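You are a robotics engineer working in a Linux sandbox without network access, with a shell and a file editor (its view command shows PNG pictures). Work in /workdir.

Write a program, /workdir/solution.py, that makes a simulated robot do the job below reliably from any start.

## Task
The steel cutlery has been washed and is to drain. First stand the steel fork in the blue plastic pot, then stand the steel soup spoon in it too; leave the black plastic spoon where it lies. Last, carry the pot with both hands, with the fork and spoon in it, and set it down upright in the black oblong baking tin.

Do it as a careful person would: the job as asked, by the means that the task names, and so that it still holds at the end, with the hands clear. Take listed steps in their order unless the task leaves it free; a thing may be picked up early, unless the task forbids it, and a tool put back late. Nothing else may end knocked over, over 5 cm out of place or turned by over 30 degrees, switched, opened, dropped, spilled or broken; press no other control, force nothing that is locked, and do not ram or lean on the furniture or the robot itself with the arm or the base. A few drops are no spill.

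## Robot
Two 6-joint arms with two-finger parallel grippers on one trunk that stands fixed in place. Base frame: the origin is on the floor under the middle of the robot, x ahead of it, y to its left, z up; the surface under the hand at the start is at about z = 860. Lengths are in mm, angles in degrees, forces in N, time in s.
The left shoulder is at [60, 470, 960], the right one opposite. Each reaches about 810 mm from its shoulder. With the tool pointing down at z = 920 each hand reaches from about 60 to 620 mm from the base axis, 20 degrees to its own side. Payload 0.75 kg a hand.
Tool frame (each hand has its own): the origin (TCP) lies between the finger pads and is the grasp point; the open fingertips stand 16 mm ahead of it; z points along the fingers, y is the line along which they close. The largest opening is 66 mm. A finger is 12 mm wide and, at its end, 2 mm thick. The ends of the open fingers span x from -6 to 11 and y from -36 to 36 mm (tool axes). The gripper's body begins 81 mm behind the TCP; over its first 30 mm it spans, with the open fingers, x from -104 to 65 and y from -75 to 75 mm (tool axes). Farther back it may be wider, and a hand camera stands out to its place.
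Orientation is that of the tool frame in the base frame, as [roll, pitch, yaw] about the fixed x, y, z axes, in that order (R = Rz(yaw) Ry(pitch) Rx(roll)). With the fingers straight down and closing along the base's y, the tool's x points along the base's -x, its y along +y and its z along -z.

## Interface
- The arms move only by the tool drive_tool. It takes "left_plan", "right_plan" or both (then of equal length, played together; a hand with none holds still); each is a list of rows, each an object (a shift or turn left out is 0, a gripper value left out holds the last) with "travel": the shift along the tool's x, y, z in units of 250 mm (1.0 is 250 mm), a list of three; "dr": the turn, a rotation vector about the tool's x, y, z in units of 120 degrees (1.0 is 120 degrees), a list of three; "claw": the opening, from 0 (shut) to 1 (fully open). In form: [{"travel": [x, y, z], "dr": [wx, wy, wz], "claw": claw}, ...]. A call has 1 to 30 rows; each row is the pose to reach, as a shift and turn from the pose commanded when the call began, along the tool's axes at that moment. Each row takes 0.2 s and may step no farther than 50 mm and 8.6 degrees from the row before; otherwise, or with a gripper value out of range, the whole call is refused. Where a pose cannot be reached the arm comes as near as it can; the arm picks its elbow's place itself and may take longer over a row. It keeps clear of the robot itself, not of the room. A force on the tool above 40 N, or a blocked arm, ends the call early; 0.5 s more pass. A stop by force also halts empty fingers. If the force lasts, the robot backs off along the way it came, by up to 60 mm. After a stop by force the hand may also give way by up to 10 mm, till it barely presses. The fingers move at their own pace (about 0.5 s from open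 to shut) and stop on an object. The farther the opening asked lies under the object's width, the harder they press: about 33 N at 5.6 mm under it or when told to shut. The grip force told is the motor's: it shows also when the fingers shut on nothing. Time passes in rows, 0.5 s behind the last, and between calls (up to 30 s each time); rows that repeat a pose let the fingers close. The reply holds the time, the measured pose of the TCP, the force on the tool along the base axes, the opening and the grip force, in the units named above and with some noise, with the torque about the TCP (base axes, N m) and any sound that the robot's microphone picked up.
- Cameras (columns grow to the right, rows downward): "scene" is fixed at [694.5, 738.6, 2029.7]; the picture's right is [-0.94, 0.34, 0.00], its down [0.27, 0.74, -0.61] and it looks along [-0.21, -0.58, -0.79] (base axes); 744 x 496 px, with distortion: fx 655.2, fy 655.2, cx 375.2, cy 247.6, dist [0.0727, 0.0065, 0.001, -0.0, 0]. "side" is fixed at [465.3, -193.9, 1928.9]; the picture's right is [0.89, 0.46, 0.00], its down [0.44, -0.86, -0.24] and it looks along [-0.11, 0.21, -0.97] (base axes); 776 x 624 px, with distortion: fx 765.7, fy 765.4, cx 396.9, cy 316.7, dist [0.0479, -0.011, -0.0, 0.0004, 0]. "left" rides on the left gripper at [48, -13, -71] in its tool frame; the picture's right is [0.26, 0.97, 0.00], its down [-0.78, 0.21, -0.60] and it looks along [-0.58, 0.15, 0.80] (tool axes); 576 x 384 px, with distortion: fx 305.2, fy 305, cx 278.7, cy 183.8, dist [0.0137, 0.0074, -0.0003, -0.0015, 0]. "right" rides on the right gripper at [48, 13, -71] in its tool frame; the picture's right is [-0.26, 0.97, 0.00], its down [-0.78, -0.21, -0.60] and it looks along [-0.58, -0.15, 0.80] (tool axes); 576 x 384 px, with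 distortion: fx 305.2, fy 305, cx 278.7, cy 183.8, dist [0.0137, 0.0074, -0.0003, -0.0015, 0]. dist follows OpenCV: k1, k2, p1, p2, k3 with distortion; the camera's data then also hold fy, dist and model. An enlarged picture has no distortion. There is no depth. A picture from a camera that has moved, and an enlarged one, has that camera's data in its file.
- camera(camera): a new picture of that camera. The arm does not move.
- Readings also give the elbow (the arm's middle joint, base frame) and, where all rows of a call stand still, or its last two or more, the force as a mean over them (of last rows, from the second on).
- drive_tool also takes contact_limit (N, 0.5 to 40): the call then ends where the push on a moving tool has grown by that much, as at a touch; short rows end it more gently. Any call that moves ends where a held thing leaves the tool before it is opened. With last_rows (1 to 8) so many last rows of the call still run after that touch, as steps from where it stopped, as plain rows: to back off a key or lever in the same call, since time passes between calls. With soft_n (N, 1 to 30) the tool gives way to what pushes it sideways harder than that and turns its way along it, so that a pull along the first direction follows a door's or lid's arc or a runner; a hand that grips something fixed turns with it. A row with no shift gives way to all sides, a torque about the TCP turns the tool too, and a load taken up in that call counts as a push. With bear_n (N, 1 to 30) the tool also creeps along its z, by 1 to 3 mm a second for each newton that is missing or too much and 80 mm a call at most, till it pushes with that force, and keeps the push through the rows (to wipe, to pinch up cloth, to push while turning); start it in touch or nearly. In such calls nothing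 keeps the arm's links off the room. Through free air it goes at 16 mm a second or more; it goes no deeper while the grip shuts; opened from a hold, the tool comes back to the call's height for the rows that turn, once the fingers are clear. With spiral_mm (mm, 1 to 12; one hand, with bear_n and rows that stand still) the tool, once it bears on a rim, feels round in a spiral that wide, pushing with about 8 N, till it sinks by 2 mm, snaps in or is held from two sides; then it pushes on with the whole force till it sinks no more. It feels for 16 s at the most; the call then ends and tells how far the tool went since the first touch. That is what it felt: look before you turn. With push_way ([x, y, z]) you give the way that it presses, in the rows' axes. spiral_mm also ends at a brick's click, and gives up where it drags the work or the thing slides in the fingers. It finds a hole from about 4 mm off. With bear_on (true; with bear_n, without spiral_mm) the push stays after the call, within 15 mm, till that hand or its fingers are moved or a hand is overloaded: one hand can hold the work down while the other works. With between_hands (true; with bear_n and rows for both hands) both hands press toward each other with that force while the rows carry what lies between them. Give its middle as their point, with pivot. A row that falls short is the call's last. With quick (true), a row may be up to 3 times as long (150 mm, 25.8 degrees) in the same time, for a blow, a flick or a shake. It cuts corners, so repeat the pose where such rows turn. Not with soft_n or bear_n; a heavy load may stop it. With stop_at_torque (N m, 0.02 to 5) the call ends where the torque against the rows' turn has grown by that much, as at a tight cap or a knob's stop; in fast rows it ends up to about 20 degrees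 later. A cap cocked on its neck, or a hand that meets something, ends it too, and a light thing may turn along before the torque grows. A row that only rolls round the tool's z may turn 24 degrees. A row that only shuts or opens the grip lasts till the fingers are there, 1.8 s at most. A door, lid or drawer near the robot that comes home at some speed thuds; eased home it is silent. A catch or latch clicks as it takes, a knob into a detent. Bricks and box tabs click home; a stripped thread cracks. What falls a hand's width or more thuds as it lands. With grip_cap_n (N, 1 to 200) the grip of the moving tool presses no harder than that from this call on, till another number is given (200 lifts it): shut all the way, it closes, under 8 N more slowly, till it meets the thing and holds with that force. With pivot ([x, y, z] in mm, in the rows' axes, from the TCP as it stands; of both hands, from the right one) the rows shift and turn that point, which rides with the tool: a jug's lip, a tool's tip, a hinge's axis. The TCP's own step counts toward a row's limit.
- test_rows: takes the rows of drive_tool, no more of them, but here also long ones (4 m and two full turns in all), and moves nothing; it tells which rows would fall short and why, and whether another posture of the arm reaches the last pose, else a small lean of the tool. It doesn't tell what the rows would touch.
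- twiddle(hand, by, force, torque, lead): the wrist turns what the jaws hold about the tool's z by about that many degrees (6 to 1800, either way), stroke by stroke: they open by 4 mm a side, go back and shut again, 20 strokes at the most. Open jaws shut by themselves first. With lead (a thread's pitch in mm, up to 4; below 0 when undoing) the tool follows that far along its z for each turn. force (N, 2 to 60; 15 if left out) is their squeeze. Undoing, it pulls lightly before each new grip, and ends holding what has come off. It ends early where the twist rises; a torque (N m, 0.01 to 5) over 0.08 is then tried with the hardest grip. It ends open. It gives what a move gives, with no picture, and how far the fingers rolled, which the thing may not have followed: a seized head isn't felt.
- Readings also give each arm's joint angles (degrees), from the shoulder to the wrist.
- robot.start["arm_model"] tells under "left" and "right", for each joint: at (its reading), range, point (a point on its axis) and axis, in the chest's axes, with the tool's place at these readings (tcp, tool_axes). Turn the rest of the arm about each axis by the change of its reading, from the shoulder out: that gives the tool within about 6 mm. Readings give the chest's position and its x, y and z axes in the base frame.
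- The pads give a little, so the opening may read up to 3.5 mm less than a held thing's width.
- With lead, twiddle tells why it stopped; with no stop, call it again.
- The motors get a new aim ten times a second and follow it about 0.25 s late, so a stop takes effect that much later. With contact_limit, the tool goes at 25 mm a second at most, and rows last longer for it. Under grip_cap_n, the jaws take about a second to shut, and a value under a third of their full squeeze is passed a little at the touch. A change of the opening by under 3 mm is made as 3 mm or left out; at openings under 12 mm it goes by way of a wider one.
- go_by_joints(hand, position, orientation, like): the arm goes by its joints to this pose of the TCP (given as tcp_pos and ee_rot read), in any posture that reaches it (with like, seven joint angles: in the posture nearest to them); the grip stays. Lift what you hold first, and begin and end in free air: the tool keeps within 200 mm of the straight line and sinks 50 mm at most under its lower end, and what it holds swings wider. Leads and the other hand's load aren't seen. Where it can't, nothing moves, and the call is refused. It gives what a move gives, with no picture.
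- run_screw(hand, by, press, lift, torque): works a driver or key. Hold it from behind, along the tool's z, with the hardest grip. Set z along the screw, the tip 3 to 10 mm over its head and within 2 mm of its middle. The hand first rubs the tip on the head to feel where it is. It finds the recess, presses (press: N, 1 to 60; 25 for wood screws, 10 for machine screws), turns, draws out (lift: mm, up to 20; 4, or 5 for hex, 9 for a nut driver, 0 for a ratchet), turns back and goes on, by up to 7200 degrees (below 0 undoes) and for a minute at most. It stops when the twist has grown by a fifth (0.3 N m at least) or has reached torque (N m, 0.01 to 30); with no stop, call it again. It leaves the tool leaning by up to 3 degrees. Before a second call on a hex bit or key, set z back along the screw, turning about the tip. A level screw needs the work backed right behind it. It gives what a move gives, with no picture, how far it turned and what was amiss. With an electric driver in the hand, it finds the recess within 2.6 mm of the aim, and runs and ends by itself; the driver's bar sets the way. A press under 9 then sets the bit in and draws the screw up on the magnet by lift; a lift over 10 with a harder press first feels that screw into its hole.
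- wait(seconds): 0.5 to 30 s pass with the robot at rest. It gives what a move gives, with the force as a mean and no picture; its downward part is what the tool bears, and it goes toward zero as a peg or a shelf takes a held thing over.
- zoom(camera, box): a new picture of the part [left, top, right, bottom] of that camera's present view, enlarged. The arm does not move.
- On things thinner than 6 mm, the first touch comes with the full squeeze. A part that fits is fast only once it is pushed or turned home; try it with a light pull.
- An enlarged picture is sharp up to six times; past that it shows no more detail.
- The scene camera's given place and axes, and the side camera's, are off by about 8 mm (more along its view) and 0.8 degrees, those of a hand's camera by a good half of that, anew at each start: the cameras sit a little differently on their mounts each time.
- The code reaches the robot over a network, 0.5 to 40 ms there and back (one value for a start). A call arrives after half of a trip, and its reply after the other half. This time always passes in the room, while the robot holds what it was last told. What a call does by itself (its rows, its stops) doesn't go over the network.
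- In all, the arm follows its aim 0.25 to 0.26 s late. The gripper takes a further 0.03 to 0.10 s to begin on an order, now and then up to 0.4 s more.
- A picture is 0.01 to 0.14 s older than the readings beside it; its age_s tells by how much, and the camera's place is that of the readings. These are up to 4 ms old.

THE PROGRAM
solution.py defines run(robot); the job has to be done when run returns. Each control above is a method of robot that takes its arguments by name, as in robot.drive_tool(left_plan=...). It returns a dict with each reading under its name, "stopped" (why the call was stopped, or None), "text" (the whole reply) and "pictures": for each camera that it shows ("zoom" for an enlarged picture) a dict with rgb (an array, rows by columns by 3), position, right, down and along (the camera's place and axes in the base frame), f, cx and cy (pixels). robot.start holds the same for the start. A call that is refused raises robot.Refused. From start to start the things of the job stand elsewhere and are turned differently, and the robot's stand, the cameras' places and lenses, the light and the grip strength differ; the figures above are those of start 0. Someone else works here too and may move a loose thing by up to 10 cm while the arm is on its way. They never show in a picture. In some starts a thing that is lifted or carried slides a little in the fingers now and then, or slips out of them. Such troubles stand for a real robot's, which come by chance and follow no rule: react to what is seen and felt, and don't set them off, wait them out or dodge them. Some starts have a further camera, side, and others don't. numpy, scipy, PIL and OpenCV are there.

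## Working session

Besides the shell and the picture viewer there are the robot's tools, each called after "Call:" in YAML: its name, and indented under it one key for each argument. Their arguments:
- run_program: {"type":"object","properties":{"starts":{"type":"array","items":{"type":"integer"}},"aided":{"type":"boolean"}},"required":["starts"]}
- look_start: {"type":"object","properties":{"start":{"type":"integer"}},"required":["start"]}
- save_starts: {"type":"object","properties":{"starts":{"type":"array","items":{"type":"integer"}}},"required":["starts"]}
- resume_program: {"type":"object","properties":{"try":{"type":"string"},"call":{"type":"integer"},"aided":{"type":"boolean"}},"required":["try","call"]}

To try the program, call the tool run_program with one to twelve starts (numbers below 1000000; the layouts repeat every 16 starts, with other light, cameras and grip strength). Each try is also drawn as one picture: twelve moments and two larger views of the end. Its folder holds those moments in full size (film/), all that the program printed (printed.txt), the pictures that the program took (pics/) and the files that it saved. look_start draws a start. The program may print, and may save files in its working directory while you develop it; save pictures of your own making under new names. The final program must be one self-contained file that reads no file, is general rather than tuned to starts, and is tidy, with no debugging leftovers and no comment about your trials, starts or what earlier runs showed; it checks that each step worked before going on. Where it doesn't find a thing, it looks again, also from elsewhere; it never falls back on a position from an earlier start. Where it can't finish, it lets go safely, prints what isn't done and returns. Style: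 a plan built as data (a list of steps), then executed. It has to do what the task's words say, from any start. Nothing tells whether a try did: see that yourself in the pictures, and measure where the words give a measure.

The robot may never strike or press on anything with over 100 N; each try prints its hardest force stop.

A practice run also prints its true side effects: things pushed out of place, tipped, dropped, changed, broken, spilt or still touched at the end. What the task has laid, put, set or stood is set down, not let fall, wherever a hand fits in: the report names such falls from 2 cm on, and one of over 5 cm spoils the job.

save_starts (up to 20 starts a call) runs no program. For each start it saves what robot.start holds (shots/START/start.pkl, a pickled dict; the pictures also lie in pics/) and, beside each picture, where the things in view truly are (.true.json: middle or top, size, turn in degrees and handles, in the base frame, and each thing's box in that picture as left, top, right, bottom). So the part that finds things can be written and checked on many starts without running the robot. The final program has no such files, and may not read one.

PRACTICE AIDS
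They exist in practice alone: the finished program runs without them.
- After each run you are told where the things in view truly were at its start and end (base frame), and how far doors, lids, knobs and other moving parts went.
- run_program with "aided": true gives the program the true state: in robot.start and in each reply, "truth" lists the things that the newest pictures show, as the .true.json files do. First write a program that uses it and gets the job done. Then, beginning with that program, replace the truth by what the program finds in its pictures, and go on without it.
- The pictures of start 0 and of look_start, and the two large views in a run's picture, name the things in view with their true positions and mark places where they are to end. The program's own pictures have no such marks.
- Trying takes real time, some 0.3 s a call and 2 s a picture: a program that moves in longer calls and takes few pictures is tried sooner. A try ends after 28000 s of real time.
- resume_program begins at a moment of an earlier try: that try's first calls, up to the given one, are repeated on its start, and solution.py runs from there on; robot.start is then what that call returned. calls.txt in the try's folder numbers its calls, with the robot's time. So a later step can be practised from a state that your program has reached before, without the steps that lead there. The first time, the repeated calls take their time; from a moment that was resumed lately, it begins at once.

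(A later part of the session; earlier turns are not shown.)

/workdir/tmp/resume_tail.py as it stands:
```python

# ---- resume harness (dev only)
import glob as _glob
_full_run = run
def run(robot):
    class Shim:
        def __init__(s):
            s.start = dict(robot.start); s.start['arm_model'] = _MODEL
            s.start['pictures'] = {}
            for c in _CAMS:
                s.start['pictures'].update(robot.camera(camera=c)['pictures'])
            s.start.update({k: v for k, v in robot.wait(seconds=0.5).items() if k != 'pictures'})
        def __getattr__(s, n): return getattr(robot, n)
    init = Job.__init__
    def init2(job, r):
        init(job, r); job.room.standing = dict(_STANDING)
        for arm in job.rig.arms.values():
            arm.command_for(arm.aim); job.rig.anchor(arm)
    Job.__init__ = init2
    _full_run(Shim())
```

```bash
cd /workdir && ls && wc -l src/* && cat src/a_head* src/b_vision*
```

```text
__pycache__
build.sh
devlib.py
exp1.py
exp2.py
exp3.py
exp4.py
mkres.sh
mont.py
pic.py
pics
runs
shots
solution.py
src
src_011
src_012
start0
tmp
tr.sh
  141 src/a_head.py
  396 src/b_vision.py
  350 src/c_arm.py
  721 src/d_job.py
   81 src/z_dev.py
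 1689 total
"""Stand the steel fork and the steel soup spoon in the blue pot, then carry the pot
with both hands into the baking tin.

The fixed cameras tell roughly where things are.  Every touch is then aimed with the
hand's own camera, because only that shares the errors of the arm's readings.
Lengths are in mm, angles in degrees, forces in N.
"""
from collections import Counter
from copy import copy
from dataclasses import dataclass, field, replace
from itertools import product
from typing import Callable

import cv2
import numpy as np
from scipy.fft import irfft2, rfft2
from scipy.optimize import least_squares
from scipy.spatial import ConvexHull, cKDTree
from scipy.spatial.transform import Rotation

COUNTER_Z = 860.0
WORK_AREA = (150.0, 780.0, -480.0, 520.0)      # x from, x to, y from, y to
HANDS = ("left", "right")
UP = np.array([0.0, 0.0, 1.0])

PIECE_LENGTH = 190.0
PIECE_TOP = 5.0                                # a lying handle's upper face over the counter
POT_HEIGHT = 115.0
POT_FLOOR = 7.0
POT_PROFILE = ((0.0, 39.8), (23.0, 43.0), (46.0, 45.3), (69.0, 46.8), (92.0, 47.7), (115.0, 47.5))
POT_RADIUS = 48.0
TIN_HALF = np.array([147.5, 117.5])
TIN_HEIGHT = 35.0
FINGERTIP = 16.0                               # ahead of the TCP
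FULL_GAP = 66.0


class Setback(Exception):
    """A step did not work out as planned; it may be tried again."""


# ---------------------------------------------------------------- geometry

def turn(*rotvec):
    return Rotation.from_rotvec(np.radians(rotvec)).as_matrix()


def turn_of(matrix):
    return np.degrees(Rotation.from_matrix(matrix).as_rotvec())


def level(heading):
    """The level unit vector with this heading."""
    return np.array([np.cos(np.radians(heading)), np.sin(np.radians(heading)), 0.0])


def heading_of(vector):
    return float(np.degrees(np.arctan2(vector[1], vector[0])))


def wrapped(angle):
    return (angle + 180.0) % 360.0 - 180.0


def norm(vector, axis=-1):
    return np.linalg.norm(vector, axis=axis)


@dataclass
class Pose:
    at: np.ndarray
    axes: np.ndarray = field(default_factory=lambda: np.eye(3))

    def place(self, points):
        return np.asarray(points, float) @ self.axes.T + self.at

    def then(self, other):
        return Pose(self.place(other.at), self.axes @ other.axes)

    def inverse(self):
        return Pose(-self.at @ self.axes, self.axes.T)

    def shifted(self, shift):
        return Pose(self.at + shift, self.axes)

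    def toward(self, other, share):
        swing = turn(*turn_of(other.axes @ self.axes.T) * share)
        return Pose(self.at + (other.at - self.at) * share, swing @ self.axes)

    @property
    def heading(self):
        return heading_of(self.axes[:, 0])

    @property
    def tilt(self):
        return float(np.degrees(np.arccos(np.clip(self.axes[2, 2], -1.0, 1.0))))


def on_counter(x, y, heading=0.0, height=0.0):
    return Pose(np.array([x, y, COUNTER_Z + height]), turn(0, 0, heading))


def ring(radius, height, count=36):
    angles = np.linspace(0, 2 * np.pi, count, endpoint=False)
    return np.stack([radius * np.cos(angles), radius * np.sin(angles), np.full(count, height)], 1)


def rounded_box(half, corner, height):
    circle = ring(corner, height, 24) @ turn(0, 0, 7.5).T
    return circle + np.sign(circle) * [*(half - corner), 0.0]


def mirrored(side):
    """A closed flat outline, anticlockwise, from the half of it that has y > 0."""
    side = np.asarray(side, float)
    return np.pad(np.vstack([side * [1, -1], side[::-1]]), ((0, 0), (0, 1)))


def bowl(middle, length, width):
    angles = np.radians(np.linspace(168, 6, 14))
    return list(zip(middle + length * np.cos(angles), width * np.sin(angles)))


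# A piece of cutlery has its origin at the end of its handle and its x toward its head.
NECK = 134.0
HANDLE = [(0, 5.0), (2.5, 7.3), (38, 7.3), (NECK, 3.2)]
OUTLINES = {
    "fork": mirrored(HANDLE + [(150.5, 12.3), (159, 12.3), (190, 11.3)]),
    "spoon": mirrored(HANDLE + bowl(162, 28, 19.2)),
}
PIECE_PARTS = {kind: (points[points[:, 0] <= NECK], points[points[:, 0] >= NECK]) for kind, points in OUTLINES.items()}
# The pot and the tin have their origin in the middle of their foot.
POT_BODY = np.vstack([ring(radius, height) for height, radius in POT_PROFILE])
TIN_BODY = np.vstack([rounded_box(TIN_HALF, 25.0, TIN_HEIGHT), rounded_box(TIN_HALF - 4, 21.0, 2.0)])
# Sections through a finger, from its tip back: x from, x to, y from and y to (both beyond the pad), z.
FINGER_SECTIONS = ((-2.2, 8.4, 0.0, 0.2, 16.0), (-12.5, 14.4, 2.7, 13.6, -14.0), (-27.0, 23.0, 6.4, 32.0, -55.0))


def finger_body(side, gap):
    return np.array([(x, side * (0.518 * gap + y), z) for *spans, z in FINGER_SECTIONS
                     for x in spans[:2] for y in spans[2:]])

# ---------------------------------------------------------------- vision

class View:
    """A picture together with the geometry of its camera."""

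    def __init__(self, picture):
        self.rgb = np.asarray(picture["rgb"], np.float32)
        self.eye = np.array(picture["position"], float)
        self.axes = np.array([picture["right"], picture["down"], picture["along"]], float)
        self.focal = np.array([picture["f"], picture.get("fy", picture["f"])], float)
        self.middle = np.array([picture["cx"], picture["cy"]], float)
        self.dist = np.array(picture.get("dist", np.zeros(5)), float)
        self.clear = np.ones(self.rgb.shape[:2], np.float32)
        self.logs = np.log(cv2.GaussianBlur(self.rgb, (0, 0), 0.7) + 10.0)

    def project(self, points):
        local = (np.asarray(points, float) - self.eye) @ self.axes.T
        flat = np.clip(local[..., :2] / np.maximum(local[..., 2:], 1.0), -4.0, 4.0)
        x, y = flat[..., 0], flat[..., 1]
        k1, k2, p1, p2, k3 = self.dist
        r2 = np.minimum(x * x + y * y, 2.0)
        gain = 1 + r2 * (k1 + r2 * (k2 + r2 * k3))
        bent = np.stack([x * gain + 2 * p1 * x * y + p2 * (r2 + 2 * x * x),
                         y * gain + 2 * p2 * x * y + p1 * (r2 + 2 * y * y)], -1)
        return bent * self.focal + self.middle

    def at_height(self, pixel, z):
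        """Where the ray of a pixel meets the level plane at z."""
        flat = cv2.undistortPoints(np.array([[(pixel - self.middle) / self.focal]]), np.eye(3), self.dist)
        ray = np.append(flat.ravel(), 1.0) @ self.axes
        return self.eye + ray * (z - self.eye[2]) / ray[2]

    def scale_at(self, point):
        """Pixels to a millimetre at this point."""
        return self.focal[0] / max((point - self.eye) @ self.axes[2], 30.0)

    def silhouette(self, points):
        mask = np.zeros(self.clear.shape, np.uint8)
        cv2.fillConvexPoly(mask, cv2.convexHull(np.round(self.project(points)).astype(np.int32)), 1)
        return mask

    def hide(self, points, margin):
        """Leave out of account what a convex body covers, and so many pixels round it."""
        size = 2 * int(margin) + 1
        self.clear[cv2.dilate(self.silhouette(points), np.ones((size, size), np.uint8)) > 0] = 0.0

    def without(self, bodies, margin):
        twin = copy(self)
        twin.clear = self.clear.copy()
        for points in bodies:
            twin.hide(points, margin)
        return twin


def sample(image, pixels):
    pixels = np.asarray(pixels, np.float32)
    return cv2.remap(image, pixels[..., 0], pixels[..., 1], cv2.INTER_LINEAR)


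def is_blue(rgb):
    red, green, blue = np.moveaxis(rgb, -1, 0)
    return (blue > 1.45 * red + 12) & (green > 0.3 * blue) & (blue > 0.95 * green) & (blue > 40)


def is_orange(rgb):
    red, green, blue = np.moveaxis(rgb, -1, 0)
    return (red > 70) & (green < 0.84 * red) & (green > 0.42 * red) & (blue < 0.88 * green)


# How much an edge looks like that of a thing, from the logarithms of the colours on its two sides.

def pot_edge(inside, outside):
    step = inside - outside
    bluer = (step[..., 2] - step[..., 0]) * (outside[..., 2] - outside[..., 0] < 0.45)
    brighter = step[..., 2] * (outside[..., 2] < 4.35) * (inside[..., 2] - inside[..., 0] > 0.7)
    return np.maximum(bluer, brighter).clip(0.0) * (inside[..., 2] > inside[..., 0] - 0.05)


def dark_edge(inside, outside):
    return np.clip(outside.max(-1) - inside.max(-1), 0.0, None) * (inside.max(-1) < 4.95)


def steel_edge(inside, outside):
    step = inside - outside
    paler = (step[..., 1] - step[..., 0]) * (outside[..., 0] > 4.2)
    on_orange = outside[..., 0] - outside[..., 1] > 0.14
    return np.maximum(4.0 * paler, 0.4 * norm(step) * ~on_orange)


def border_points(view, pose, corners, count):
    """Points spread along a closed outline, in the thing's axes, each with a second one a little on."""
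    ends = np.roll(corners, -1, 0)
    lengths = np.sqrt(norm(view.project(pose.place(ends)) - view.project(pose.place(corners)))
                      * norm(ends - corners))
    reached = np.cumsum(lengths)
    marks = (np.arange(count) + 0.5) / count * reached[-1]
    edge = np.searchsorted(reached, marks)
    along = (ends - corners)[edge]
    points = ends[edge] - along * ((reached[edge] - marks) / lengths[edge])[:, None]
    return points, points + along / norm(along)[:, None] * 0.1


def body_border(body, count=160):
    def border(view, pose):
        return border_points(view, pose, body[ConvexHull(view.project(pose.place(body))).vertices], count)
    return border


def piece_border(kind):
    def border(view, pose):
        corners = OUTLINES[kind]
        if (view.eye - pose.at) @ pose.axes[:, 2] > 0:
            corners = corners[::-1]
        return border_points(view, pose, corners, 220)
    return border


def edge_profiles(view, pose, border, edge, reach):
    """The strength of the edge at each pixel step across a thing's border."""
    points, onward = border(view, pose)
    pixels = view.project(pose.place(points))
    along = view.project(pose.place(onward)) - pixels
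    outward = along[:, ::-1] * [1, -1] / (norm(along)[:, None] + 1e-9)
    steps = np.arange(-reach - 2, reach + 3)
    lines = pixels[:, None] + steps[:, None] * outward[:, None]
    colours, clear = sample(view.logs, lines), sample(view.clear, lines) > 0.99
    strength = edge(colours[:, :-4], colours[:, 4:]) + edge(colours[:, 1:-3], colours[:, 3:-1])
    clear = clear[:, :-4] & clear[:, 4:]
    return points, pixels, outward, strength * clear, clear[:, reach]


@dataclass
class Fit:
    pose: Pose
    points: np.ndarray   # along the border, in the thing's axes
    clear: np.ndarray    # whether each is in clear view
    edges: np.ndarray    # how strong an edge the picture has there; 0 for none

    @property
    def seen(self):
        return self.clear.sum() / max(len(self.clear), 1)

    @property
    def support(self):
        return np.count_nonzero(self.edges[self.clear]) / max(self.clear.sum(), 1)

    @property
    def contrast(self):
        return self.edges[self.clear].clip(0.0, 2.5).sum() / max(self.clear.sum(), 1)

    def part(self, chosen):
        return Fit(self.pose, self.points[chosen], self.clear[chosen], self.edges[chosen])

    def good(self, seen=0.35, support=0.6):
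        return self.seen >= seen and self.support >= support


def best_of(fits, **least):
    """The pose of the best supported fit that is good, or None."""
    fit = max((fit for fit in fits if fit.good(**least)), key=lambda fit: fit.support ** 3 * fit.seen, default=None)
    return fit and fit.pose


def fit_outline(view, guess, border, edge, spread, reaches, pivot=(0.0, 0.0, 0.0)):
    """Fit a thing's border to the edges in a picture.

    spread: how far it may be from the guess, along and about its own axes at the pivot.
    reaches: how far to seek the edges in each round, in mm.
    """
    spread, pivot = np.array(spread, float), np.array(pivot, float)

    def posed(change):
        swing = turn(*change[3:] * spread[3:])
        return guess.then(Pose(pivot + change[:3] * spread[:3] - swing @ pivot, swing))

    change = np.zeros(6)
    scale = view.scale_at(guess.place(pivot))
    for reach_mm in reaches:
        reach = max(int(round(reach_mm * scale)), 3)
        points, pixels, outward, strength, clear = edge_profiles(view, posed(change), border, edge, reach)
        steps = np.arange(-reach, reach + 1)
        best = np.argmax(strength / (1 + (steps / reach) ** 2), 1)
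        edges = strength[np.arange(len(best)), best]
        found = edges > 0.3
        if found.sum() < 12:
            return Fit(guess, points, clear, 0.0 * edges)
        weights = strength[found] ** 2 * (np.abs(np.arange(len(steps)) - best[found, None]) <= 1)
        targets = pixels[found] + outward[found] * (weights @ steps / weights.sum(1))[:, None]

        def misses(change):
            gaps = view.project(posed(change).place(points[found])) - targets
            return (gaps * outward[found]).sum(1)

        def costs(change, slack=max(reach / 4, 1.0)):
            miss = misses(change) / slack
            return np.append(0.8 * np.sign(miss) * np.sqrt(np.log1p(miss * miss)), change)

        change = least_squares(costs, change, max_nfev=15).x
    met = found.copy()
    met[found] = np.abs(misses(change)) < max(1.6, 0.9 * scale)
    return Fit(posed(change), points, clear, edges * met)


class Overhead:
    """What a view shows of a level plane, as a map with x down its rows and y along its columns."""

    def __init__(self, view, area, height, pitch):
        self.corner, self.pitch, self.height = np.array(area[::2]), pitch, height
        x, y = np.meshgrid(np.arange(*area[:2], pitch), np.arange(*area[2:], pitch), indexing="ij")
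        pixels = view.project(np.stack([x, y, np.full_like(x, COUNTER_Z + height)], -1))
        self.rgb = sample(cv2.GaussianBlur(view.rgb, (0, 0), 0.7), pixels)
        self.clear = (sample(view.clear, pixels) > 0.99) & ~is_blue(self.rgb)

    def classes(self):
        """Maps of what is steel and of what is black: 1 where it is, -1 where it isn't, 0 where unknown."""
        logs = np.log(self.rgb + 8.0)
        tones = np.dstack([logs[..., 1] - logs[..., 0], logs[..., 1]])
        bare = counter = is_orange(self.rgb) & self.clear
        if counter.sum() < 100:
            return np.zeros(bare.shape, np.float32), np.zeros(bare.shape, np.float32)
        for width in (25.0, 12.0, 8.0):
            weight = bare.astype(np.float32)[..., None]
            total = cv2.GaussianBlur(np.dstack([tones * weight, weight]), (0, 0), width / self.pitch)
            usual = (total[..., :2] + 1e-3 * np.median(tones[counter], 0)) / (total[..., 2:] + 1e-3)
            paler, brighter = np.moveaxis(tones - usual, -1, 0)
            bare = counter & (paler < 0.04)
        dark = np.clip((-0.62 - brighter) / 0.25, 0.0, 1.0)
        steel = np.clip((paler - 0.03) / 0.05, 0.0, 1.0) * (1 - dark)
        return tuple(((2 * share - 1) * self.clear).astype(np.float32) for share in (steel, dark))

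    def search(self, evidence, outline, band, headings, keep=3):
        """The best places of a flat outline: evidence in a band within it and none in a band around."""
        middle = (outline.max(0) + outline.min(0)) / 2
        half = int((norm(outline - middle).max() + band) / self.pitch) + 2
        shape = [cv2.getOptimalDFTSize(size + half + 1) for size in np.maximum(evidence.shape, half)]
        spectrum = rfft2(evidence, shape)
        best = np.full(evidence.shape, -1.0, np.float32)
        best_heading = np.zeros(evidence.shape, np.float32)
        for heading in headings:
            corners = ((outline - middle) @ turn(0, 0, heading).T)[:, 1::-1] / self.pitch + half
            inside = np.zeros((2 * half + 1,) * 2, np.uint8)
            cv2.fillPoly(inside, [np.round(corners * 16).astype(np.int32)], 1, shift=4)
            within, around = (part * (cv2.distanceTransform(part, cv2.DIST_L2, 3) * self.pitch < band)
                              for part in (inside, 1 - inside))
            kernel = (within / within.sum() - around / around.sum()).astype(np.float32) / 2
            score = irfft2(spectrum * rfft2(kernel[::-1, ::-1], shape), shape)
            score = score[half:half + best.shape[0], half:half + best.shape[1]]
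            best_heading[score > best] = heading
            best = np.maximum(best, score)
        places = []
        for _ in range(keep):
            cell = np.unravel_index(best.argmax(), best.shape)
            centre = on_counter(*self.corner + np.array(cell) * self.pitch, best_heading[cell], self.height)
            places.append((float(best[cell]), centre.then(Pose(-middle * [1, 1, 0]))))
            cv2.circle(best, (int(cell[1]), int(cell[0])), int(45 / self.pitch), -1.0, -1)
        return places


def area_round(point, half):
    return point[0] - half, point[0] + half, point[1] - half, point[1] + half


def middle_of(piece):
    return piece.place([PIECE_LENGTH / 2, 0, 0])


def reversed_piece(piece):
    return piece.then(Pose(np.array([PIECE_LENGTH, 0.0, 0.0]), turn(0, 0, 180)))


def spot_pot(view, area=WORK_AREA):
    """Roughly where the pot stands: the blue patch over the counter that is nearest to its size."""
    mask = cv2.morphologyEx((is_blue(view.rgb) * view.clear).astype(np.uint8), cv2.MORPH_CLOSE,
                            np.ones((7, 7), np.uint8))
    count, _, stats, centres = cv2.connectedComponentsWithStats(mask)
    places = []
    for size, centre in zip(stats[1:, cv2.CC_STAT_AREA], centres[1:]):
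        x, y, _ = view.at_height(centre, COUNTER_Z + 0.58 * POT_HEIGHT)
        if size > 80 and area[0] < x < area[1] and area[2] < y < area[3]:
            pot = on_counter(x, y)
            share = size / max((view.silhouette(pot.place(POT_BODY)) * view.clear).sum(), 1)
            places.append((min(share, 1 / share), pot))
    share, pot = max(places, key=lambda place: place[0], default=(0.0, None))
    return pot if share > 0.3 else None


def fit_pot(view, guess, spread=(30, 30, 0.3, 0.1, 0.1, 0.01), reaches=(20, 12, 6, 3, 2)):
    return fit_outline(view, guess, body_border(POT_BODY), pot_edge, spread, reaches, (0, 0, POT_HEIGHT / 2))


def find_pot(view):
    guess = spot_pot(view)
    return guess and best_of([fit_pot(view, guess)], seen=0.4, support=0.55)


def pot_near(view, guess):
    """The pot as a hand camera shows it near a guess, though the fingers hide much of it; or None."""
    worth = (2.0 * is_blue(view.rgb) - 1.0) * view.clear
    for pitch in (14.0, 5.0):
        guess = max((guess.shifted([pitch * x, pitch * y, 0.0]) for x, y in product(range(-3, 4), repeat=2)),
                    key=lambda pot: worth[view.silhouette(pot.place(POT_BODY)) > 0].sum() - norm(pot.at - guess.at))
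    fits = [fit_pot(view, guess.shifted(UP * z), (12, 12, 10, 3, 3, 0.01), (9, 5, 3, 2, 1.5)) for z in (0, -10, 10)]
    return best_of(fits, seen=0.15, support=0.6)


def pot_by_rim(view, guess):
    """The pot from a short arc of its rim, as a hand sees it from just over its mouth; or None."""
    fits = [fit_pot(view, guess.shifted([x, y, 0.0]), (10, 10, 4, 1, 1, 0.01), (14, 8, 4, 2))
            for x, y in ((0, 0), *product((-12, 12), repeat=2))]
    pots = [fit.pose for fit in fits if fit.good(0.06, 0.85)]
    return min(pots, key=lambda pot: norm(pot.at - guess.at), default=None)


def pot_mismatch(view, pot):
    """The share of the pixels in and just around a pot's expected outline that gainsay it."""
    inner, outer, near = (view.silhouette(pot.place(POT_BODY * [scale, scale, 1.0])) * view.clear > 0
                          for scale in (0.72, 1.28, 2.0))
    warm = view.rgb[..., 0] > view.rgb[..., 2] + 25
    wrong = (inner & warm).sum() + (near & ~outer & is_blue(view.rgb)).sum()
    return wrong / (inner.sum() + 400.0)


def fit_tin(view, guess, reaches=(14, 8, 4, 3)):
    """Fit the tin.  A camera's error along its view makes it seem higher or lower, which is taken out again."""
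    fit = fit_outline(view, guess, body_border(TIN_BODY, 240), dark_edge, (20, 20, 4, 0.5, 0.5, 6), reaches)
    x, y, _ = view.at_height(view.project(fit.pose.at), COUNTER_Z)
    return replace(fit, pose=on_counter(x, y, fit.pose.heading))


def find_tin(view):
    """The tin, by its black rim on the counter."""
    overhead = Overhead(view, (WORK_AREA[0], WORK_AREA[1] + 80, *WORK_AREA[2:]), 0.7 * TIN_HEIGHT, 3.0)
    bright = overhead.rgb.max(-1)
    counter = is_orange(overhead.rgb) & (bright > 0.6 * np.percentile(bright, 80))
    evidence = np.where(counter, -1.0, bright < 0.45 * np.percentile(bright, 80)) * overhead.clear
    places = overhead.search(evidence.astype(np.float32), rounded_box(TIN_HALF, 25.0, 0.0), 14.0, range(0, 180, 3))
    fits = [fit_tin(view, on_counter(tin.at[0] + x, tin.at[1] + y, tin.heading)) for score, tin in places
            for x, y in product((0, -18, 18), repeat=2) if score > max(0.2, 0.7 * places[0][0])]
    fit = max((fit for fit in fits if fit.good(0.35, 0.7)), key=lambda fit: fit.contrast, default=None)
    return fit and fit.pose


def piece_places(view, kind, area, pitch=1.5):
    """The places that look most like this piece of steel cutlery, best first."""
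    overhead = Overhead(view, area, PIECE_TOP, pitch)
    places = overhead.search(overhead.classes()[0], OUTLINES[kind], 9.0, range(0, 360, 3), keep=5)
    return [piece for score, piece in places if score > 0.25]


def fit_piece(view, kind, guess, spread=(15, 15, 6, 2, 2, 8), reaches=(8, 4, 2, 1.5, 1.5), pivot=(60, 0, 0)):
    return fit_outline(view, guess, piece_border(kind), steel_edge, spread, reaches, pivot)


def is_steel(view, piece):
    """Whether a piece's handle is too bright, against the counter beside it, to be of black plastic."""
    pixels = view.project(piece.place([np.linspace([8, y, 0], [110, y, 0], 30) for y in (0, -15, 15)]))
    clear = (sample(view.clear, pixels) > 0.99).all(0)
    middle, *sides = sample(view.logs, pixels)[:, clear, :2].mean(-1)
    return clear.sum() >= 8 and np.median(middle - np.mean(sides, 0)) > -0.68


def recognise(view, kind, guess, rivals):
    """Fit a piece near the guess, either way round; None unless it plainly is this piece and none of its rivals."""
    def fitted(name):
        fits = [fit_piece(view, name, pose) for pose in (guess, reversed_piece(guess))]
        return max(fits, key=lambda fit: fit.support)

    fit = fitted(kind)
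    handle, end = (fit.part(fit.points[:, 0] < length) for length in (NECK, 3.0))
    plain = fit.good(0.5, 0.77) and handle.good(0.5, 0.9) and (end.seen < 0.5 or end.support > 0.5)
    if plain and is_steel(view, fit.pose) and all(fitted(rival).support < fit.support - 0.04 for rival in rivals):
        return fit.pose
    return None


def clutter_beside(view, piece):
    """Points of other things that lie beside a piece's handle, in the piece's axes."""
    overhead = Overhead(view, area_round(piece.place([50, 0, 0]), 90.0), PIECE_TOP, 1.5)
    covered = cv2.morphologyEx((np.maximum(*overhead.classes()) > 0).astype(np.uint8), cv2.MORPH_OPEN,
                               np.ones((3, 3), np.uint8))
    points = overhead.corner + np.argwhere(covered) * overhead.pitch
    points = (points - piece.at[:2]) @ turn(0, 0, piece.heading)[:2, :2]
    return points[np.abs(points[:, 1]) > 12.0]


def fit_fingers(view, tool, gap):
    """Where the tool is by the look of its fingertips."""
    def border(view, pose):
        parts = [body_border(finger_body(side, gap)[:8], 240)(view, pose) for side in (-1, 1)]
        points, onward = (np.vstack(part) for part in zip(*parts))
        return points[points[:, 2] > -10], onward[points[:, 2] > -10]

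    fits = [fit_outline(view, tool.then(Pose(np.array([x, 0.0, z]))), border, dark_edge, (6, 4, 7, 0.3, 0.3, 0.4),
                        (8, 4, 2, 1, 1), (0, 0, FINGERTIP)) for x, z in ((0, 0), *product((-4, 4), (-7, 7)))]
    return max(fits, key=lambda fit: fit.support)
```

```bash
cd /workdir && cat src/c_arm* src/z_dev* build.sh mkres.sh tr.sh
```

```text
# ---------------------------------------------------------------- arms

def box_points(*spans, pitch=14.0):
    grids = [np.linspace(low, high, int(np.ceil((high - low) / pitch)) + 1) for low, high in spans]
    return np.array(list(product(*grids)))


# The hand without its fingers, in tool axes: rail, carriage, motor, housing and camera.
HAND_BODY = np.vstack([
    box_points((-22, 22), (-76, 76), (-102, -76)),
    box_points((-36, 33), (-40, 40), (-104, -90)),
    box_points((-38, 28), (-28, 28), (-200, -104), pitch=22),
    box_points((-116, -36), (-24, 24), (-142, -103), pitch=18),
    box_points((22, 66), (-23, 23), (-96, -68)),
])
LINK_RADIUS = 48.0
TOUCH_STEP = 1.6
TOUCH_FORCE = 11.0
STIFFNESS = np.array([2.8, 5.0, 6.0, 1.5, 2.5, 1.0])       # N m for a degree, shoulder to wrist


def hand_points(gap):
    fingers = [finger_body(side, gap).reshape(-1, 4, 3) for side in (-1, 1)]
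    return np.vstack([HAND_BODY] + [np.linspace(a, b, 6).reshape(-1, 3)
                                    for finger in fingers for a, b in zip(finger, finger[1:])])


def about(axis, angle):
    c, s = np.cos(np.radians(angle)), np.sin(np.radians(angle))
    if axis == "z":
        return np.array([[c, -s, 0], [s, c, 0], [0, 0, 1]])
    return np.array([[c, 0, s], [0, 1, 0], [-s, 0, c]])


def pointing(heading, pitch=0.0):
    """Tool axes with the fingers down and -x toward the heading, then swung toward it by pitch."""
    return about("z", heading) @ about("y", 180.0 - pitch)


class Arm:
    """One arm's kinematics, and what was last asked of it."""

    def __init__(self, hand, start):
        model = start["arm_model"][hand]
        chest = Pose(np.array(start["chest position"]), np.array(start["chest axes"]).T)
        shoulder, elbow, wrist, tcp = chest.place([model["point"][i] for i in (1, 3, 5)] + [model["tcp"]])
        self.hand, self.side = hand, 1.0 if hand == "right" else -1.0
        self.shoulder = shoulder
        self.upper, self.fore, self.tool = norm(elbow - shoulder), norm(wrist - elbow), norm(tcp - wrist)
        ahead = (elbow - shoulder) @ level(self.side * model["at"][0])
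        self.crank = np.degrees(np.arctan2(ahead, (elbow - shoulder)[2])) - model["at"][1]
        self.limits = np.delete(np.array(model["range"]), 2, 0)
        self.read(start)
        self.forget_aim()
        self.claw = 1.0

    def read(self, reply):
        axes = Rotation.from_euler("xyz", reply[self.hand + "_ee_rot"], degrees=True).as_matrix()
        self.pose = Pose(np.array(reply[self.hand + "_tcp_pos"], float), axes)
        self.joints = np.delete(np.array(reply[self.hand + "_joint angles"], float), 2)
        self.gap = reply[self.hand + "_finger_gap"]
        self.force = np.array(reply[self.hand + "_contact_force"], float)
        self.grip_force = reply[self.hand + "_gripper_force"]

    def forget_aim(self):
        """After a stop the robot is commanded to where it is."""
        self.command, self.aim = self.pose, self.joints
        self.sense, self.push = np.zeros(6), np.zeros(3)

    def skeleton(self, joints):
        """The elbow, the wrist and the tool's pose."""
        waist = about("z", self.side * joints[0])
        elbow = self.shoulder + waist @ about("y", joints[1] + self.crank)[:, 2] * self.upper
        axes = waist @ about("y", joints[1] + joints[2])
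        wrist = elbow + axes[:, 2] * self.fore
        axes = axes @ about("z", self.side * joints[3]) @ about("y", joints[4]) @ about("z", self.side * joints[5])
        return elbow, wrist, Pose(wrist + axes[:, 2] * self.tool, axes)

    def forward(self, joints):
        return self.skeleton(joints)[2]

    def stretch(self, pose):
        return norm(pose.at - pose.axes[:, 2] * self.tool - self.shoulder)

    def inverse(self, pose):
        """The joint angles for a pose, elbow up and wrist bent forward; None where out of reach."""
        way = pose.at - pose.axes[:, 2] * self.tool - self.shoulder
        far = norm(way)
        if not 90.0 < far < self.upper + self.fore - 4.0:
            return None
        slope = np.arccos(way[2] / far)
        upper = slope - np.arccos((self.upper ** 2 + far ** 2 - self.fore ** 2) / (2 * self.upper * far))
        fore = slope + np.arccos((self.fore ** 2 + far ** 2 - self.upper ** 2) / (2 * self.fore * far))
        waist, upper, fore = heading_of(way), np.degrees(upper) - self.crank, np.degrees(fore)
        rest = (about("z", waist) @ about("y", fore)).T @ pose.axes
        roll, bend, spin = np.degrees([np.arctan2(rest[1, 2], rest[0, 2]), np.arccos(np.clip(rest[2, 2], -1, 1)),
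                                       np.arctan2(rest[2, 1], -rest[2, 0])])
        return np.array([self.side * waist, upper, fore - upper, self.side * roll, bend, self.side * spin])

    def leeway(self, poses):
        """The fewest degrees that the joints keep from their limits and from a straight wrist."""
        joints = [self.inverse(pose) for pose in poses]
        if any(each is None for each in joints) or np.abs(np.diff(joints, axis=0)).max(initial=0) > 90:
            return -90.0
        joints = np.array(joints)
        return min((joints - self.limits[:, 0]).min(), (self.limits[:, 1] - joints).min(), joints[:, 4].min() - 7)

    def lag(self, joints):
        """How far the joints rest from their command: sag by gravity, and friction against the last motion."""
        upper, fore = np.radians([joints[1] + self.crank, joints[1] + joints[2]])
        outward = self.forward(joints).axes[:, 2] @ level(self.side * joints[0])
        load = np.sin(upper) + 0.6 * np.sin(fore) + 0.1 * outward
        sag = np.array([0.0, 0.17 + 1.03 * load, 0.4, 0.0, 0.06, 0.0])
        friction = np.array([0.14, 0.52 + 0.52 * load, 0.37, 0.14, 0.22, 0.1])
        return sag - 0.92 * friction * self.sense

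    def command_for(self, joints):
        """The pose to command so that the arm comes to these joint angles, pressing with self.push."""
        self.sense = np.clip(self.sense + (joints - self.aim) / 0.06, -1.0, 1.0)
        self.aim = joints
        offset = -self.lag(joints)
        if self.push.any():
            at = self.forward(joints).at
            levers = np.array([self.forward(joints + step).at - at for step in np.eye(6) * 0.1]) / np.radians(100.0)
            offset += levers @ self.push / STIFFNESS
        return self.forward(np.clip(joints + offset, *self.limits.T))

    def line(self, goal, step):
        """Joint angles along the straight way from the present aim to a pose."""
        begin = self.forward(self.aim)
        count = int(max(norm(goal.at - begin.at) / step, norm(turn_of(goal.axes @ begin.axes.T)) / 5.0)) + 1
        path = [self.inverse(begin.toward(goal, share)) for share in np.linspace(0, 1, count + 1)[1:]]
        if any(joints is None for joints in path) or np.abs(np.diff([self.aim, *path], axis=0)).max() > 60:
            raise Setback(f"the {self.hand} hand cannot reach that far")
        return path

    def links(self, joints):
        elbow, wrist, _ = self.skeleton(joints)
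        return np.vstack([np.linspace(self.shoulder, elbow, 8)[3:], np.linspace(elbow, wrist, 10)])

    def bodies(self):
        """Convex bodies that cover the arm and its hand as they are now."""
        elbow, wrist, _ = self.skeleton(self.joints)
        disc = ring(LINK_RADIUS, 0.0, 8)
        links = [np.vstack([begin + disc, end + disc]) for begin, end in ((self.shoulder, elbow), (elbow, wrist))]
        fingers = [finger_body(side, self.gap) for side in (-1, 1)]
        return links + [self.pose.place(part) for part in (HAND_BODY, *fingers)]


@dataclass
class Room:
    """What is known to stand in the hands' way."""
    pot: Pose = None
    tin: Pose = None
    standing: dict = field(default_factory=dict)           # kind of piece: the heading of its lean

    def shifted(self, shift):
        return replace(self, pot=self.pot and self.pot.shifted(shift), tin=self.tin and self.tin.shifted(shift))

    def clearance(self, points):
        gaps = [np.full(len(points), 200.0)]
        if self.pot is not None:
            local = points - self.pot.at
            gaps.append(outside(norm(local[:, :2]) - POT_RADIUS, local[:, 2] - POT_HEIGHT))
            for heading in self.standing.values():
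                handle = np.linspace(level(heading) * 40 + UP * POT_HEIGHT, level(heading) * 72 + UP * 178, 5)
                gaps.append(norm(local[:, None] - handle).min(1) - 22.0)
        if self.tin is not None:
            local = self.tin.inverse().place(points)
            gaps.append(outside(*(np.abs(local[:, :2]) - TIN_HALF).T, local[:, 2] - TIN_HEIGHT))
        return np.min(gaps, 0)


def outside(*excesses):
    """The signed distance from a solid, from how far a point lies beyond each of its bounds."""
    excesses = np.stack(excesses, -1)
    return norm(np.maximum(excesses, 0.0)) + np.minimum(excesses.max(-1), 0.0)


class Rig:
    """The robot's two arms and its cameras."""

    def __init__(self, robot):
        self.robot = robot
        self.arms = {hand: Arm(hand, robot.start) for hand in HANDS}
        self.fixed_cameras = [name for name in ("scene", "side") if name in robot.start["pictures"]]
        self.wide = {name: View(robot.start["pictures"][name]) for name in self.fixed_cameras}
        self.mount_errors = {hand: [] for hand in HANDS}
        for hand, arm in self.arms.items():
            self.hand_view(arm, robot.start["pictures"][hand])

    def other(self, arm):
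        return self.arms["left" if arm.hand == "right" else "right"]

    def drive(self, paths, claw=None, hold=1, **options):
        """Play joint paths, one to an arm, together."""
        count = max(len(path) for path in paths.values())
        commands = {}
        for arm, path in paths.items():
            path = np.array([arm.aim, *path])
            marks = np.linspace(0, len(path) - 1, count + 1)
            path = np.array([np.interp(marks, np.arange(len(path)), column) for column in path.T]).T
            first = path[0] + np.clip(path[1] - path[0], -0.13, 0.13)      # takes up the friction
            commands[arm] = [arm.command] + [arm.command_for(joints) for joints in (first, *path[1:])]
            arm.claw = arm.claw if claw is None else float(np.clip(claw, 0.0, 1.0))
        rows = []
        for index in range(count + 1):
            steps = [poses[index].inverse().then(poses[index + 1]) for poses in commands.values()]
            parts = int(max(max(norm(step.at) / 45.0, norm(turn_of(step.axes)) / 8.0) for step in steps)) + 1
            rows += [{arm: poses[index].toward(poses[index + 1], (part + 1) / parts) for arm, poses in commands.items()}
                     for part in range(parts)]
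        rows += rows[-1:] * hold
        for begin in range(0, len(rows), 30):
            self.send(rows[begin:begin + 30], options)

    def send(self, rows, options):
        plans = {}
        for arm in rows[0]:
            steps = [arm.command.inverse().then(row[arm]) for row in rows]
            plans[arm.hand + "_plan"] = [{"travel": (step.at / 250.0).tolist(), "claw": arm.claw,
                                          "dr": (turn_of(step.axes) / 120.0).tolist()} for step in steps]
        reply = self.robot.drive_tool(**plans, **options)
        for arm in self.arms.values():
            arm.read(reply)
        for arm, pose in rows[-1].items():
            arm.command = pose
            if reply["stopped"]:
                arm.forget_aim()
        if reply["stopped"]:
            raise Setback(reply["stopped"])

    def move(self, goals, step=25.0, **options):
        """Go straight to a pose with each of these arms."""
        self.drive({arm: arm.line(goal, step) for arm, goal in goals.items()}, **options)

    def settle(self, goals, step=15.0, within=2.0, **options):
        """Go straight to the poses, and make up for what the readings show to be missing."""
        self.move(goals, step, **options)
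        for _ in range(2):
            misses = {arm: goal.at - arm.pose.at for arm, goal in goals.items()}
            if max(norm(miss) for miss in misses.values()) < within:
                break
            self.move({arm: arm.forward(arm.aim).shifted(np.clip(miss, -6, 6)) for arm, miss in misses.items()})

    def grip(self, arms, claw, **options):
        self.drive({arm: [arm.aim] for arm in arms}, claw=claw, hold=5, **options)

    def lower_to_touch(self, arms, farthest):
        """Go down in small steps till the readings no longer follow, or the force rises; tells whether they did."""
        heights, forces = [np.mean([arm.pose.at[2] for arm in arms])], []
        for _ in range(int(farthest / TOUCH_STEP)):
            self.move({arm: arm.forward(arm.aim).shifted(-TOUCH_STEP * UP) for arm in arms}, hold=0)
            heights.append(np.mean([arm.pose.at[2] for arm in arms]))
            forces.append(np.mean([arm.force[2] for arm in arms]))
            stalled = len(heights) > 3 and heights[-4] - heights[-1] < TOUCH_STEP
            if stalled or forces[-1] > np.median(forces[:3]) + TOUCH_FORCE:
                return True
        return False

    def hover(self, arm, height):
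        """Lift off what the hand touches and come down again till it reads this much above it."""
        goal = arm.pose.at[2] + height
        self.move({arm: arm.forward(arm.aim).shifted((height + 9.0) * UP)}, step=5.0, hold=0)
        for _ in range(10):
            above = arm.pose.at[2] - goal
            if above < 0.3:
                break
            self.move({arm: arm.forward(arm.aim).shifted(-min(0.6 * above + 0.2, 3.0) * UP)}, hold=0)

    def rise(self, arm, height, **options):
        """Go straight up to this height, or as near to it as the joints allow."""
        here = arm.forward(arm.aim)
        poses = [here.shifted(UP * lift) for lift in np.arange(height - here.at[2], 0.0, -15.0)]
        goal = next((pose for pose in poses if arm.leeway([pose]) > 3.0 and arm.stretch(pose) < 580.0), None)
        if goal is not None:
            self.move({arm: goal}, **options)

    def path_clearance(self, arm, path, room, load=()):
        """The least distance of the arm, its hand and its load from the room and from the other arm."""
        other = self.other(arm)
        bodies = ((cKDTree(other.forward(other.aim).place(hand_points(FULL_GAP))), 10.0),
                  (cKDTree(other.links(other.aim)), LINK_RADIUS + 10.0))
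        shape = np.vstack([hand_points(arm.gap), *load])
        hand = np.vstack([arm.forward(joints).place(shape) for joints in path])
        links = np.vstack([arm.links(joints) for joints in path])
        gaps = []
        for points, radius in ((hand, 0.0), (links, LINK_RADIUS)):
            gaps += [room.clearance(points).min() - radius, points[:, 2].min() - COUNTER_Z - radius]
            gaps += [tree.query(points, distance_upper_bound=200.0)[0].min() - girth - radius for tree, girth in bodies]
        return min(gaps)

    def route(self, arm, begin, end, room, load=()):
        """A path through joint space, arched as high as it needs to be, and its clearance."""
        span = np.abs(end - begin)
        count = int(max(span[:3].max() / 3.0, span[3:].sum() / 7.0, 3))
        shares = (1 - np.cos(np.linspace(0, np.pi, int(1.3 * count) + 1)))[:, None] / 2
        wanted = min(self.path_clearance(arm, [begin, end], room, load) - 3.0, 40.0)
        routes = []
        for arch in (0.0, 8.0, 16.0, 26.0):
            path = begin + (end - begin) * shares - arch * np.sqrt(np.sin(np.pi * shares).clip(0)) * np.eye(6)[1]
            path = np.clip(path, *(arm.limits + [2.0, -2.0]).T)
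            routes.append((self.path_clearance(arm, path[::2], room, load), path[1:]))
            if routes[-1][0] >= wanted:
                break
        return max(routes, key=lambda route: route[0])

    def travel(self, arm, goal, room, load=(), **options):
        """Go through free air to a pose, however the wrist has to turn for it."""
        end = arm.inverse(goal)
        if end is None:
            raise Setback(f"the {arm.hand} hand cannot reach that far")
        clearance, path = self.route(arm, arm.aim, end, room, load)
        if clearance < min(8.0, self.path_clearance(arm, [arm.aim], room, load) - 3.0):
            raise Setback(f"no clear way for the {arm.hand} hand")
        self.drive({arm: path}, **options)

    def anchor(self, arm):
        """Give the present command again as an absolute pose, so that no error stays in the relative ones."""
        angles = Rotation.from_matrix(arm.command.axes).as_euler("xyz", degrees=True)
        arm.read(self.robot.go_by_joints(hand=arm.hand, position=arm.command.at.tolist(), orientation=angles.tolist(),
                                         like=np.insert(arm.aim, 2, 0.0).tolist()))

    def look(self, camera):
        picture = self.robot.camera(camera=camera)["pictures"][camera]
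        if camera in HANDS:
            return self.hand_view(self.arms[camera], picture)
        return View(picture).without([body for arm in self.arms.values() for body in arm.bodies()], 6)

    def look_closely(self, camera, points):
        """An enlarged picture of these points from a fixed camera; None if they are out of its view."""
        wide = self.wide[camera]
        pixels, size = wide.project(points), wide.clear.shape[::-1]
        low, high = np.clip([pixels.min(0), pixels.max(0)], 0, size).astype(int)
        if (high - low).min() < 20:
            return None
        return View(self.robot.zoom(camera=camera, box=[*low.tolist(), *high.tolist()])["pictures"]["zoom"])

    def hand_view(self, arm, picture):
        """A hand camera's view, set right by where it shows the fingertips, with the fingers left out."""
        view, errors = View(picture), self.mount_errors[arm.hand]
        if arm.gap > 30.0 and len(errors) < 5:
            fit = fit_fingers(view, arm.pose, arm.gap)
            if fit.good(0.9, 0.93):
                errors.append(arm.pose.inverse().then(fit.pose).place([0, 0, FINGERTIP]) - [0, 0, FINGERTIP])
        if errors:
            view.eye -= arm.pose.axes @ np.median(errors, 0)
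        for side in (-1, 1):
            view.hide(arm.pose.place(finger_body(side, arm.gap)), 6 if errors else 16)
        return view


# ================================================================ DEV ONLY
import pickle as _pickle, traceback as _tb, sys as _sys
np.set_printoptions(precision=1, suppress=True, linewidth=200)
_real_run = run
_N = [0]
_LOG = open('trace.txt', 'w')
_print = print
def print(*a, **k):
    k.pop('file', None); _print(*a, file=_LOG, flush=True, **k)
    t = ' '.join(str(x) for x in a)
    if t.startswith(('Could not', 'Not done', 'The pot stands', 'STOP', 'SOUND', 'RESULT', 'Traceback')): _print(f'[{_N[0]}]', t[:1500] if t.startswith('Trace') else t[:230])
def _fmt(v):
    if isinstance(v, Pose): return f"<{v.at} h{v.heading:.0f} t{v.tilt:.1f}>"
    if isinstance(v, Fit): return f"Fit({_fmt(v.pose)} seen {v.seen:.2f} sup {v.support:.2f})"
    if isinstance(v, Grasp): return f"Grasp({v.arm.hand} s{v.along} a{v.pitch})"
    if isinstance(v, Arm): return v.hand
    if isinstance(v, dict): return '{' + ', '.join(f"{_fmt(k)}: {_fmt(x)}" for k, x in v.items()) + '}'
    if isinstance(v, (tuple, list)): return '(' + ', '.join(_fmt(x) for x in v) + ')'
    if isinstance(v, float): return f"{v:.2f}"
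    return str(v)[:60]
def _trace(name):
    f = globals()[name]
    def g(*a, **k):
        r = f(*a, **k)
        extra = ''
        if name == 'best_of':
            extra = _sys._getframe(1).f_code.co_name + ' ' + ' '.join(f"{x.seen:.2f}/{x.support:.2f}" for x in a[0])
        print(f"   [{_N[0]}] {name} {extra} {[x for x in a if isinstance(x, str)]} -> {_fmt(r)}")
        return r
    globals()[name] = g
for _n in ('best_of', 'recognise', 'survey', 'choose_grasp', 'choose_headings', 'pot_mismatch', 'pot_lookout', 'pot_by_rim', 'find_pot'): _trace(_n)
_send = Rig.send
def _send2(self, rows, options):
    try: _send(self, rows, options)
    finally:
        f = _sys._getframe(2)
        names = []
        while f and f.f_code.co_name != 'attempt': names.append(f.f_code.co_name); f = f.f_back
        for arm in rows[0]:
            r = self.robot.last; aim = arm.forward(arm.aim)
            print(f"[{_N[0]}] t={r['time']} {'<'.join(names[:3])} {arm.hand[0]} n={len(rows)} p={arm.pose.at} d={arm.pose.at - aim.at} dR={turn_of(arm.pose.axes @ aim.axes.T)} F={r[arm.hand + '_contact_force']} gap={arm.gap} g={r[arm.hand + '_gripper_force']}" + (' ' + str(r.get('sound')) if r.get('sound') else ''))
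Rig.send = _send2
_steady = steady_pot
def steady_pot(job):
    c = job.carry; before = {a: p.at.copy() for a, p in c.aims.items()}
    _steady(job)
    print(f"   [{_N[0]}] steady meant={c.pot.at} h{c.pot.heading:.0f} force {c.force:.1f} slid {c.slid:.1f} trims", [(p.at - before[a]) @ c.pot.axes.T for a, p in c.aims.items()])
_attempt = attempt
def attempt(job, says, act, *a):
    print('==', says); _attempt(job, says, act, *a)
class _Proxy:
    def __init__(s, robot): s.r = robot; s.start = robot.start; s.Refused = robot.Refused; s.log = []; s.last = robot.start; s.truth = {}
    def __getattr__(s, name):
        def call(**k):
            _N[0] += 1
            try: r = getattr(s.r, name)(**k)
            except s.Refused as e:
                s.log.append((name, k, str(e))); raise
            s.log.append((name, k, r)); s.last = r
            if r.get('stopped'): print('STOP', r['text'][:400].replace('\n', ' | '))
            if 'heard' in r['text'] or 'sound' in r['text']: print('SOUND', [l for l in r['text'].split('\n') if 'heard' in l or 'sound' in l])
            if name in ('camera', 'zoom'):
                for t in r.get('truth') or []:
                    if t['name'] not in ('fork', 'soup spoon', 'salad spoon', 'cutlery pot', 'pie tin'): continue
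                    v = (t.get('centre'), t.get('yaw'), t.get('tilt'))
                    if s.truth.get(t['name']) != v:
                        s.truth[t['name']] = v; print(f"      TRUTH [{_N[0]}] {t['name']} {v} {t.get('foot_top_z')}")
            return r
        return call
def run(robot):
    p = _Proxy(robot)
    try: _real_run(p)
    except Exception: print(_tb.format_exc())
    if getattr(robot, 'replay', False) is not True:
        import io
        def slim(r):
            if not isinstance(r, dict) or not r.get('pictures'): return r
            return {**r, 'pictures': {c: {**q, 'rgb': cv2.imencode('.png', np.asarray(q['rgb']))[1] if False else None} for c, q in r['pictures'].items()}}
        _pickle.dump((slim(p.start), [(n, k, slim(r)) for n, k, r in p.log]), open('log.pkl', 'wb'))
#!/bin/bash
cd /workdir
if [ "$1" = final ]; then cat src/a_head.py src/b_vision.py src/c_arm.py src/d_job.py > solution.py
else cat src/a_head.py src/b_vision.py src/c_arm.py src/d_job.py src/z_dev.py > solution.py; fi
python3 -m py_compile solution.py && wc -l solution.py
#!/bin/bash
# mkres.sh RUN : dev build that begins with both pieces standing
./build.sh >/dev/null
python3 - "$1" <<'P' >> solution.py
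import pickle,sys,json
start,log=pickle.load(open(f'runs/{sys.argv[1]}/log.pkl','rb'))
print('_MODEL =',repr(json.loads(json.dumps(start['arm_model'],default=lambda o:o.tolist()))))
print('_CAMS =',list(start['pictures'])); print('_STANDING = {"fork": 0, "spoon": 0}')
print(open('tmp/resume_tail.py').read())
P
python3 -m py_compile solution.py
#!/bin/bash
# tr.sh run from to : the trace between two call numbers
python3 - "$@" <<'P'
import sys,re
run,a,b=sys.argv[1],int(sys.argv[2]),int(sys.argv[3]); skip=sys.argv[4] if len(sys.argv)>4 else 'lower_to_touch|hover'; n=0
for l in open(f'/workdir/runs/{run}/trace.txt'):
    m=re.search(r'\[(\d+)\] ',l[:22])
    if m: n=int(m.group(1))
    if a<=n<=b and not re.search(skip,l): print(re.sub(r' dR=\[.*?\]','',re.sub(r' +',' ',l.rstrip()))[:190])
P
```

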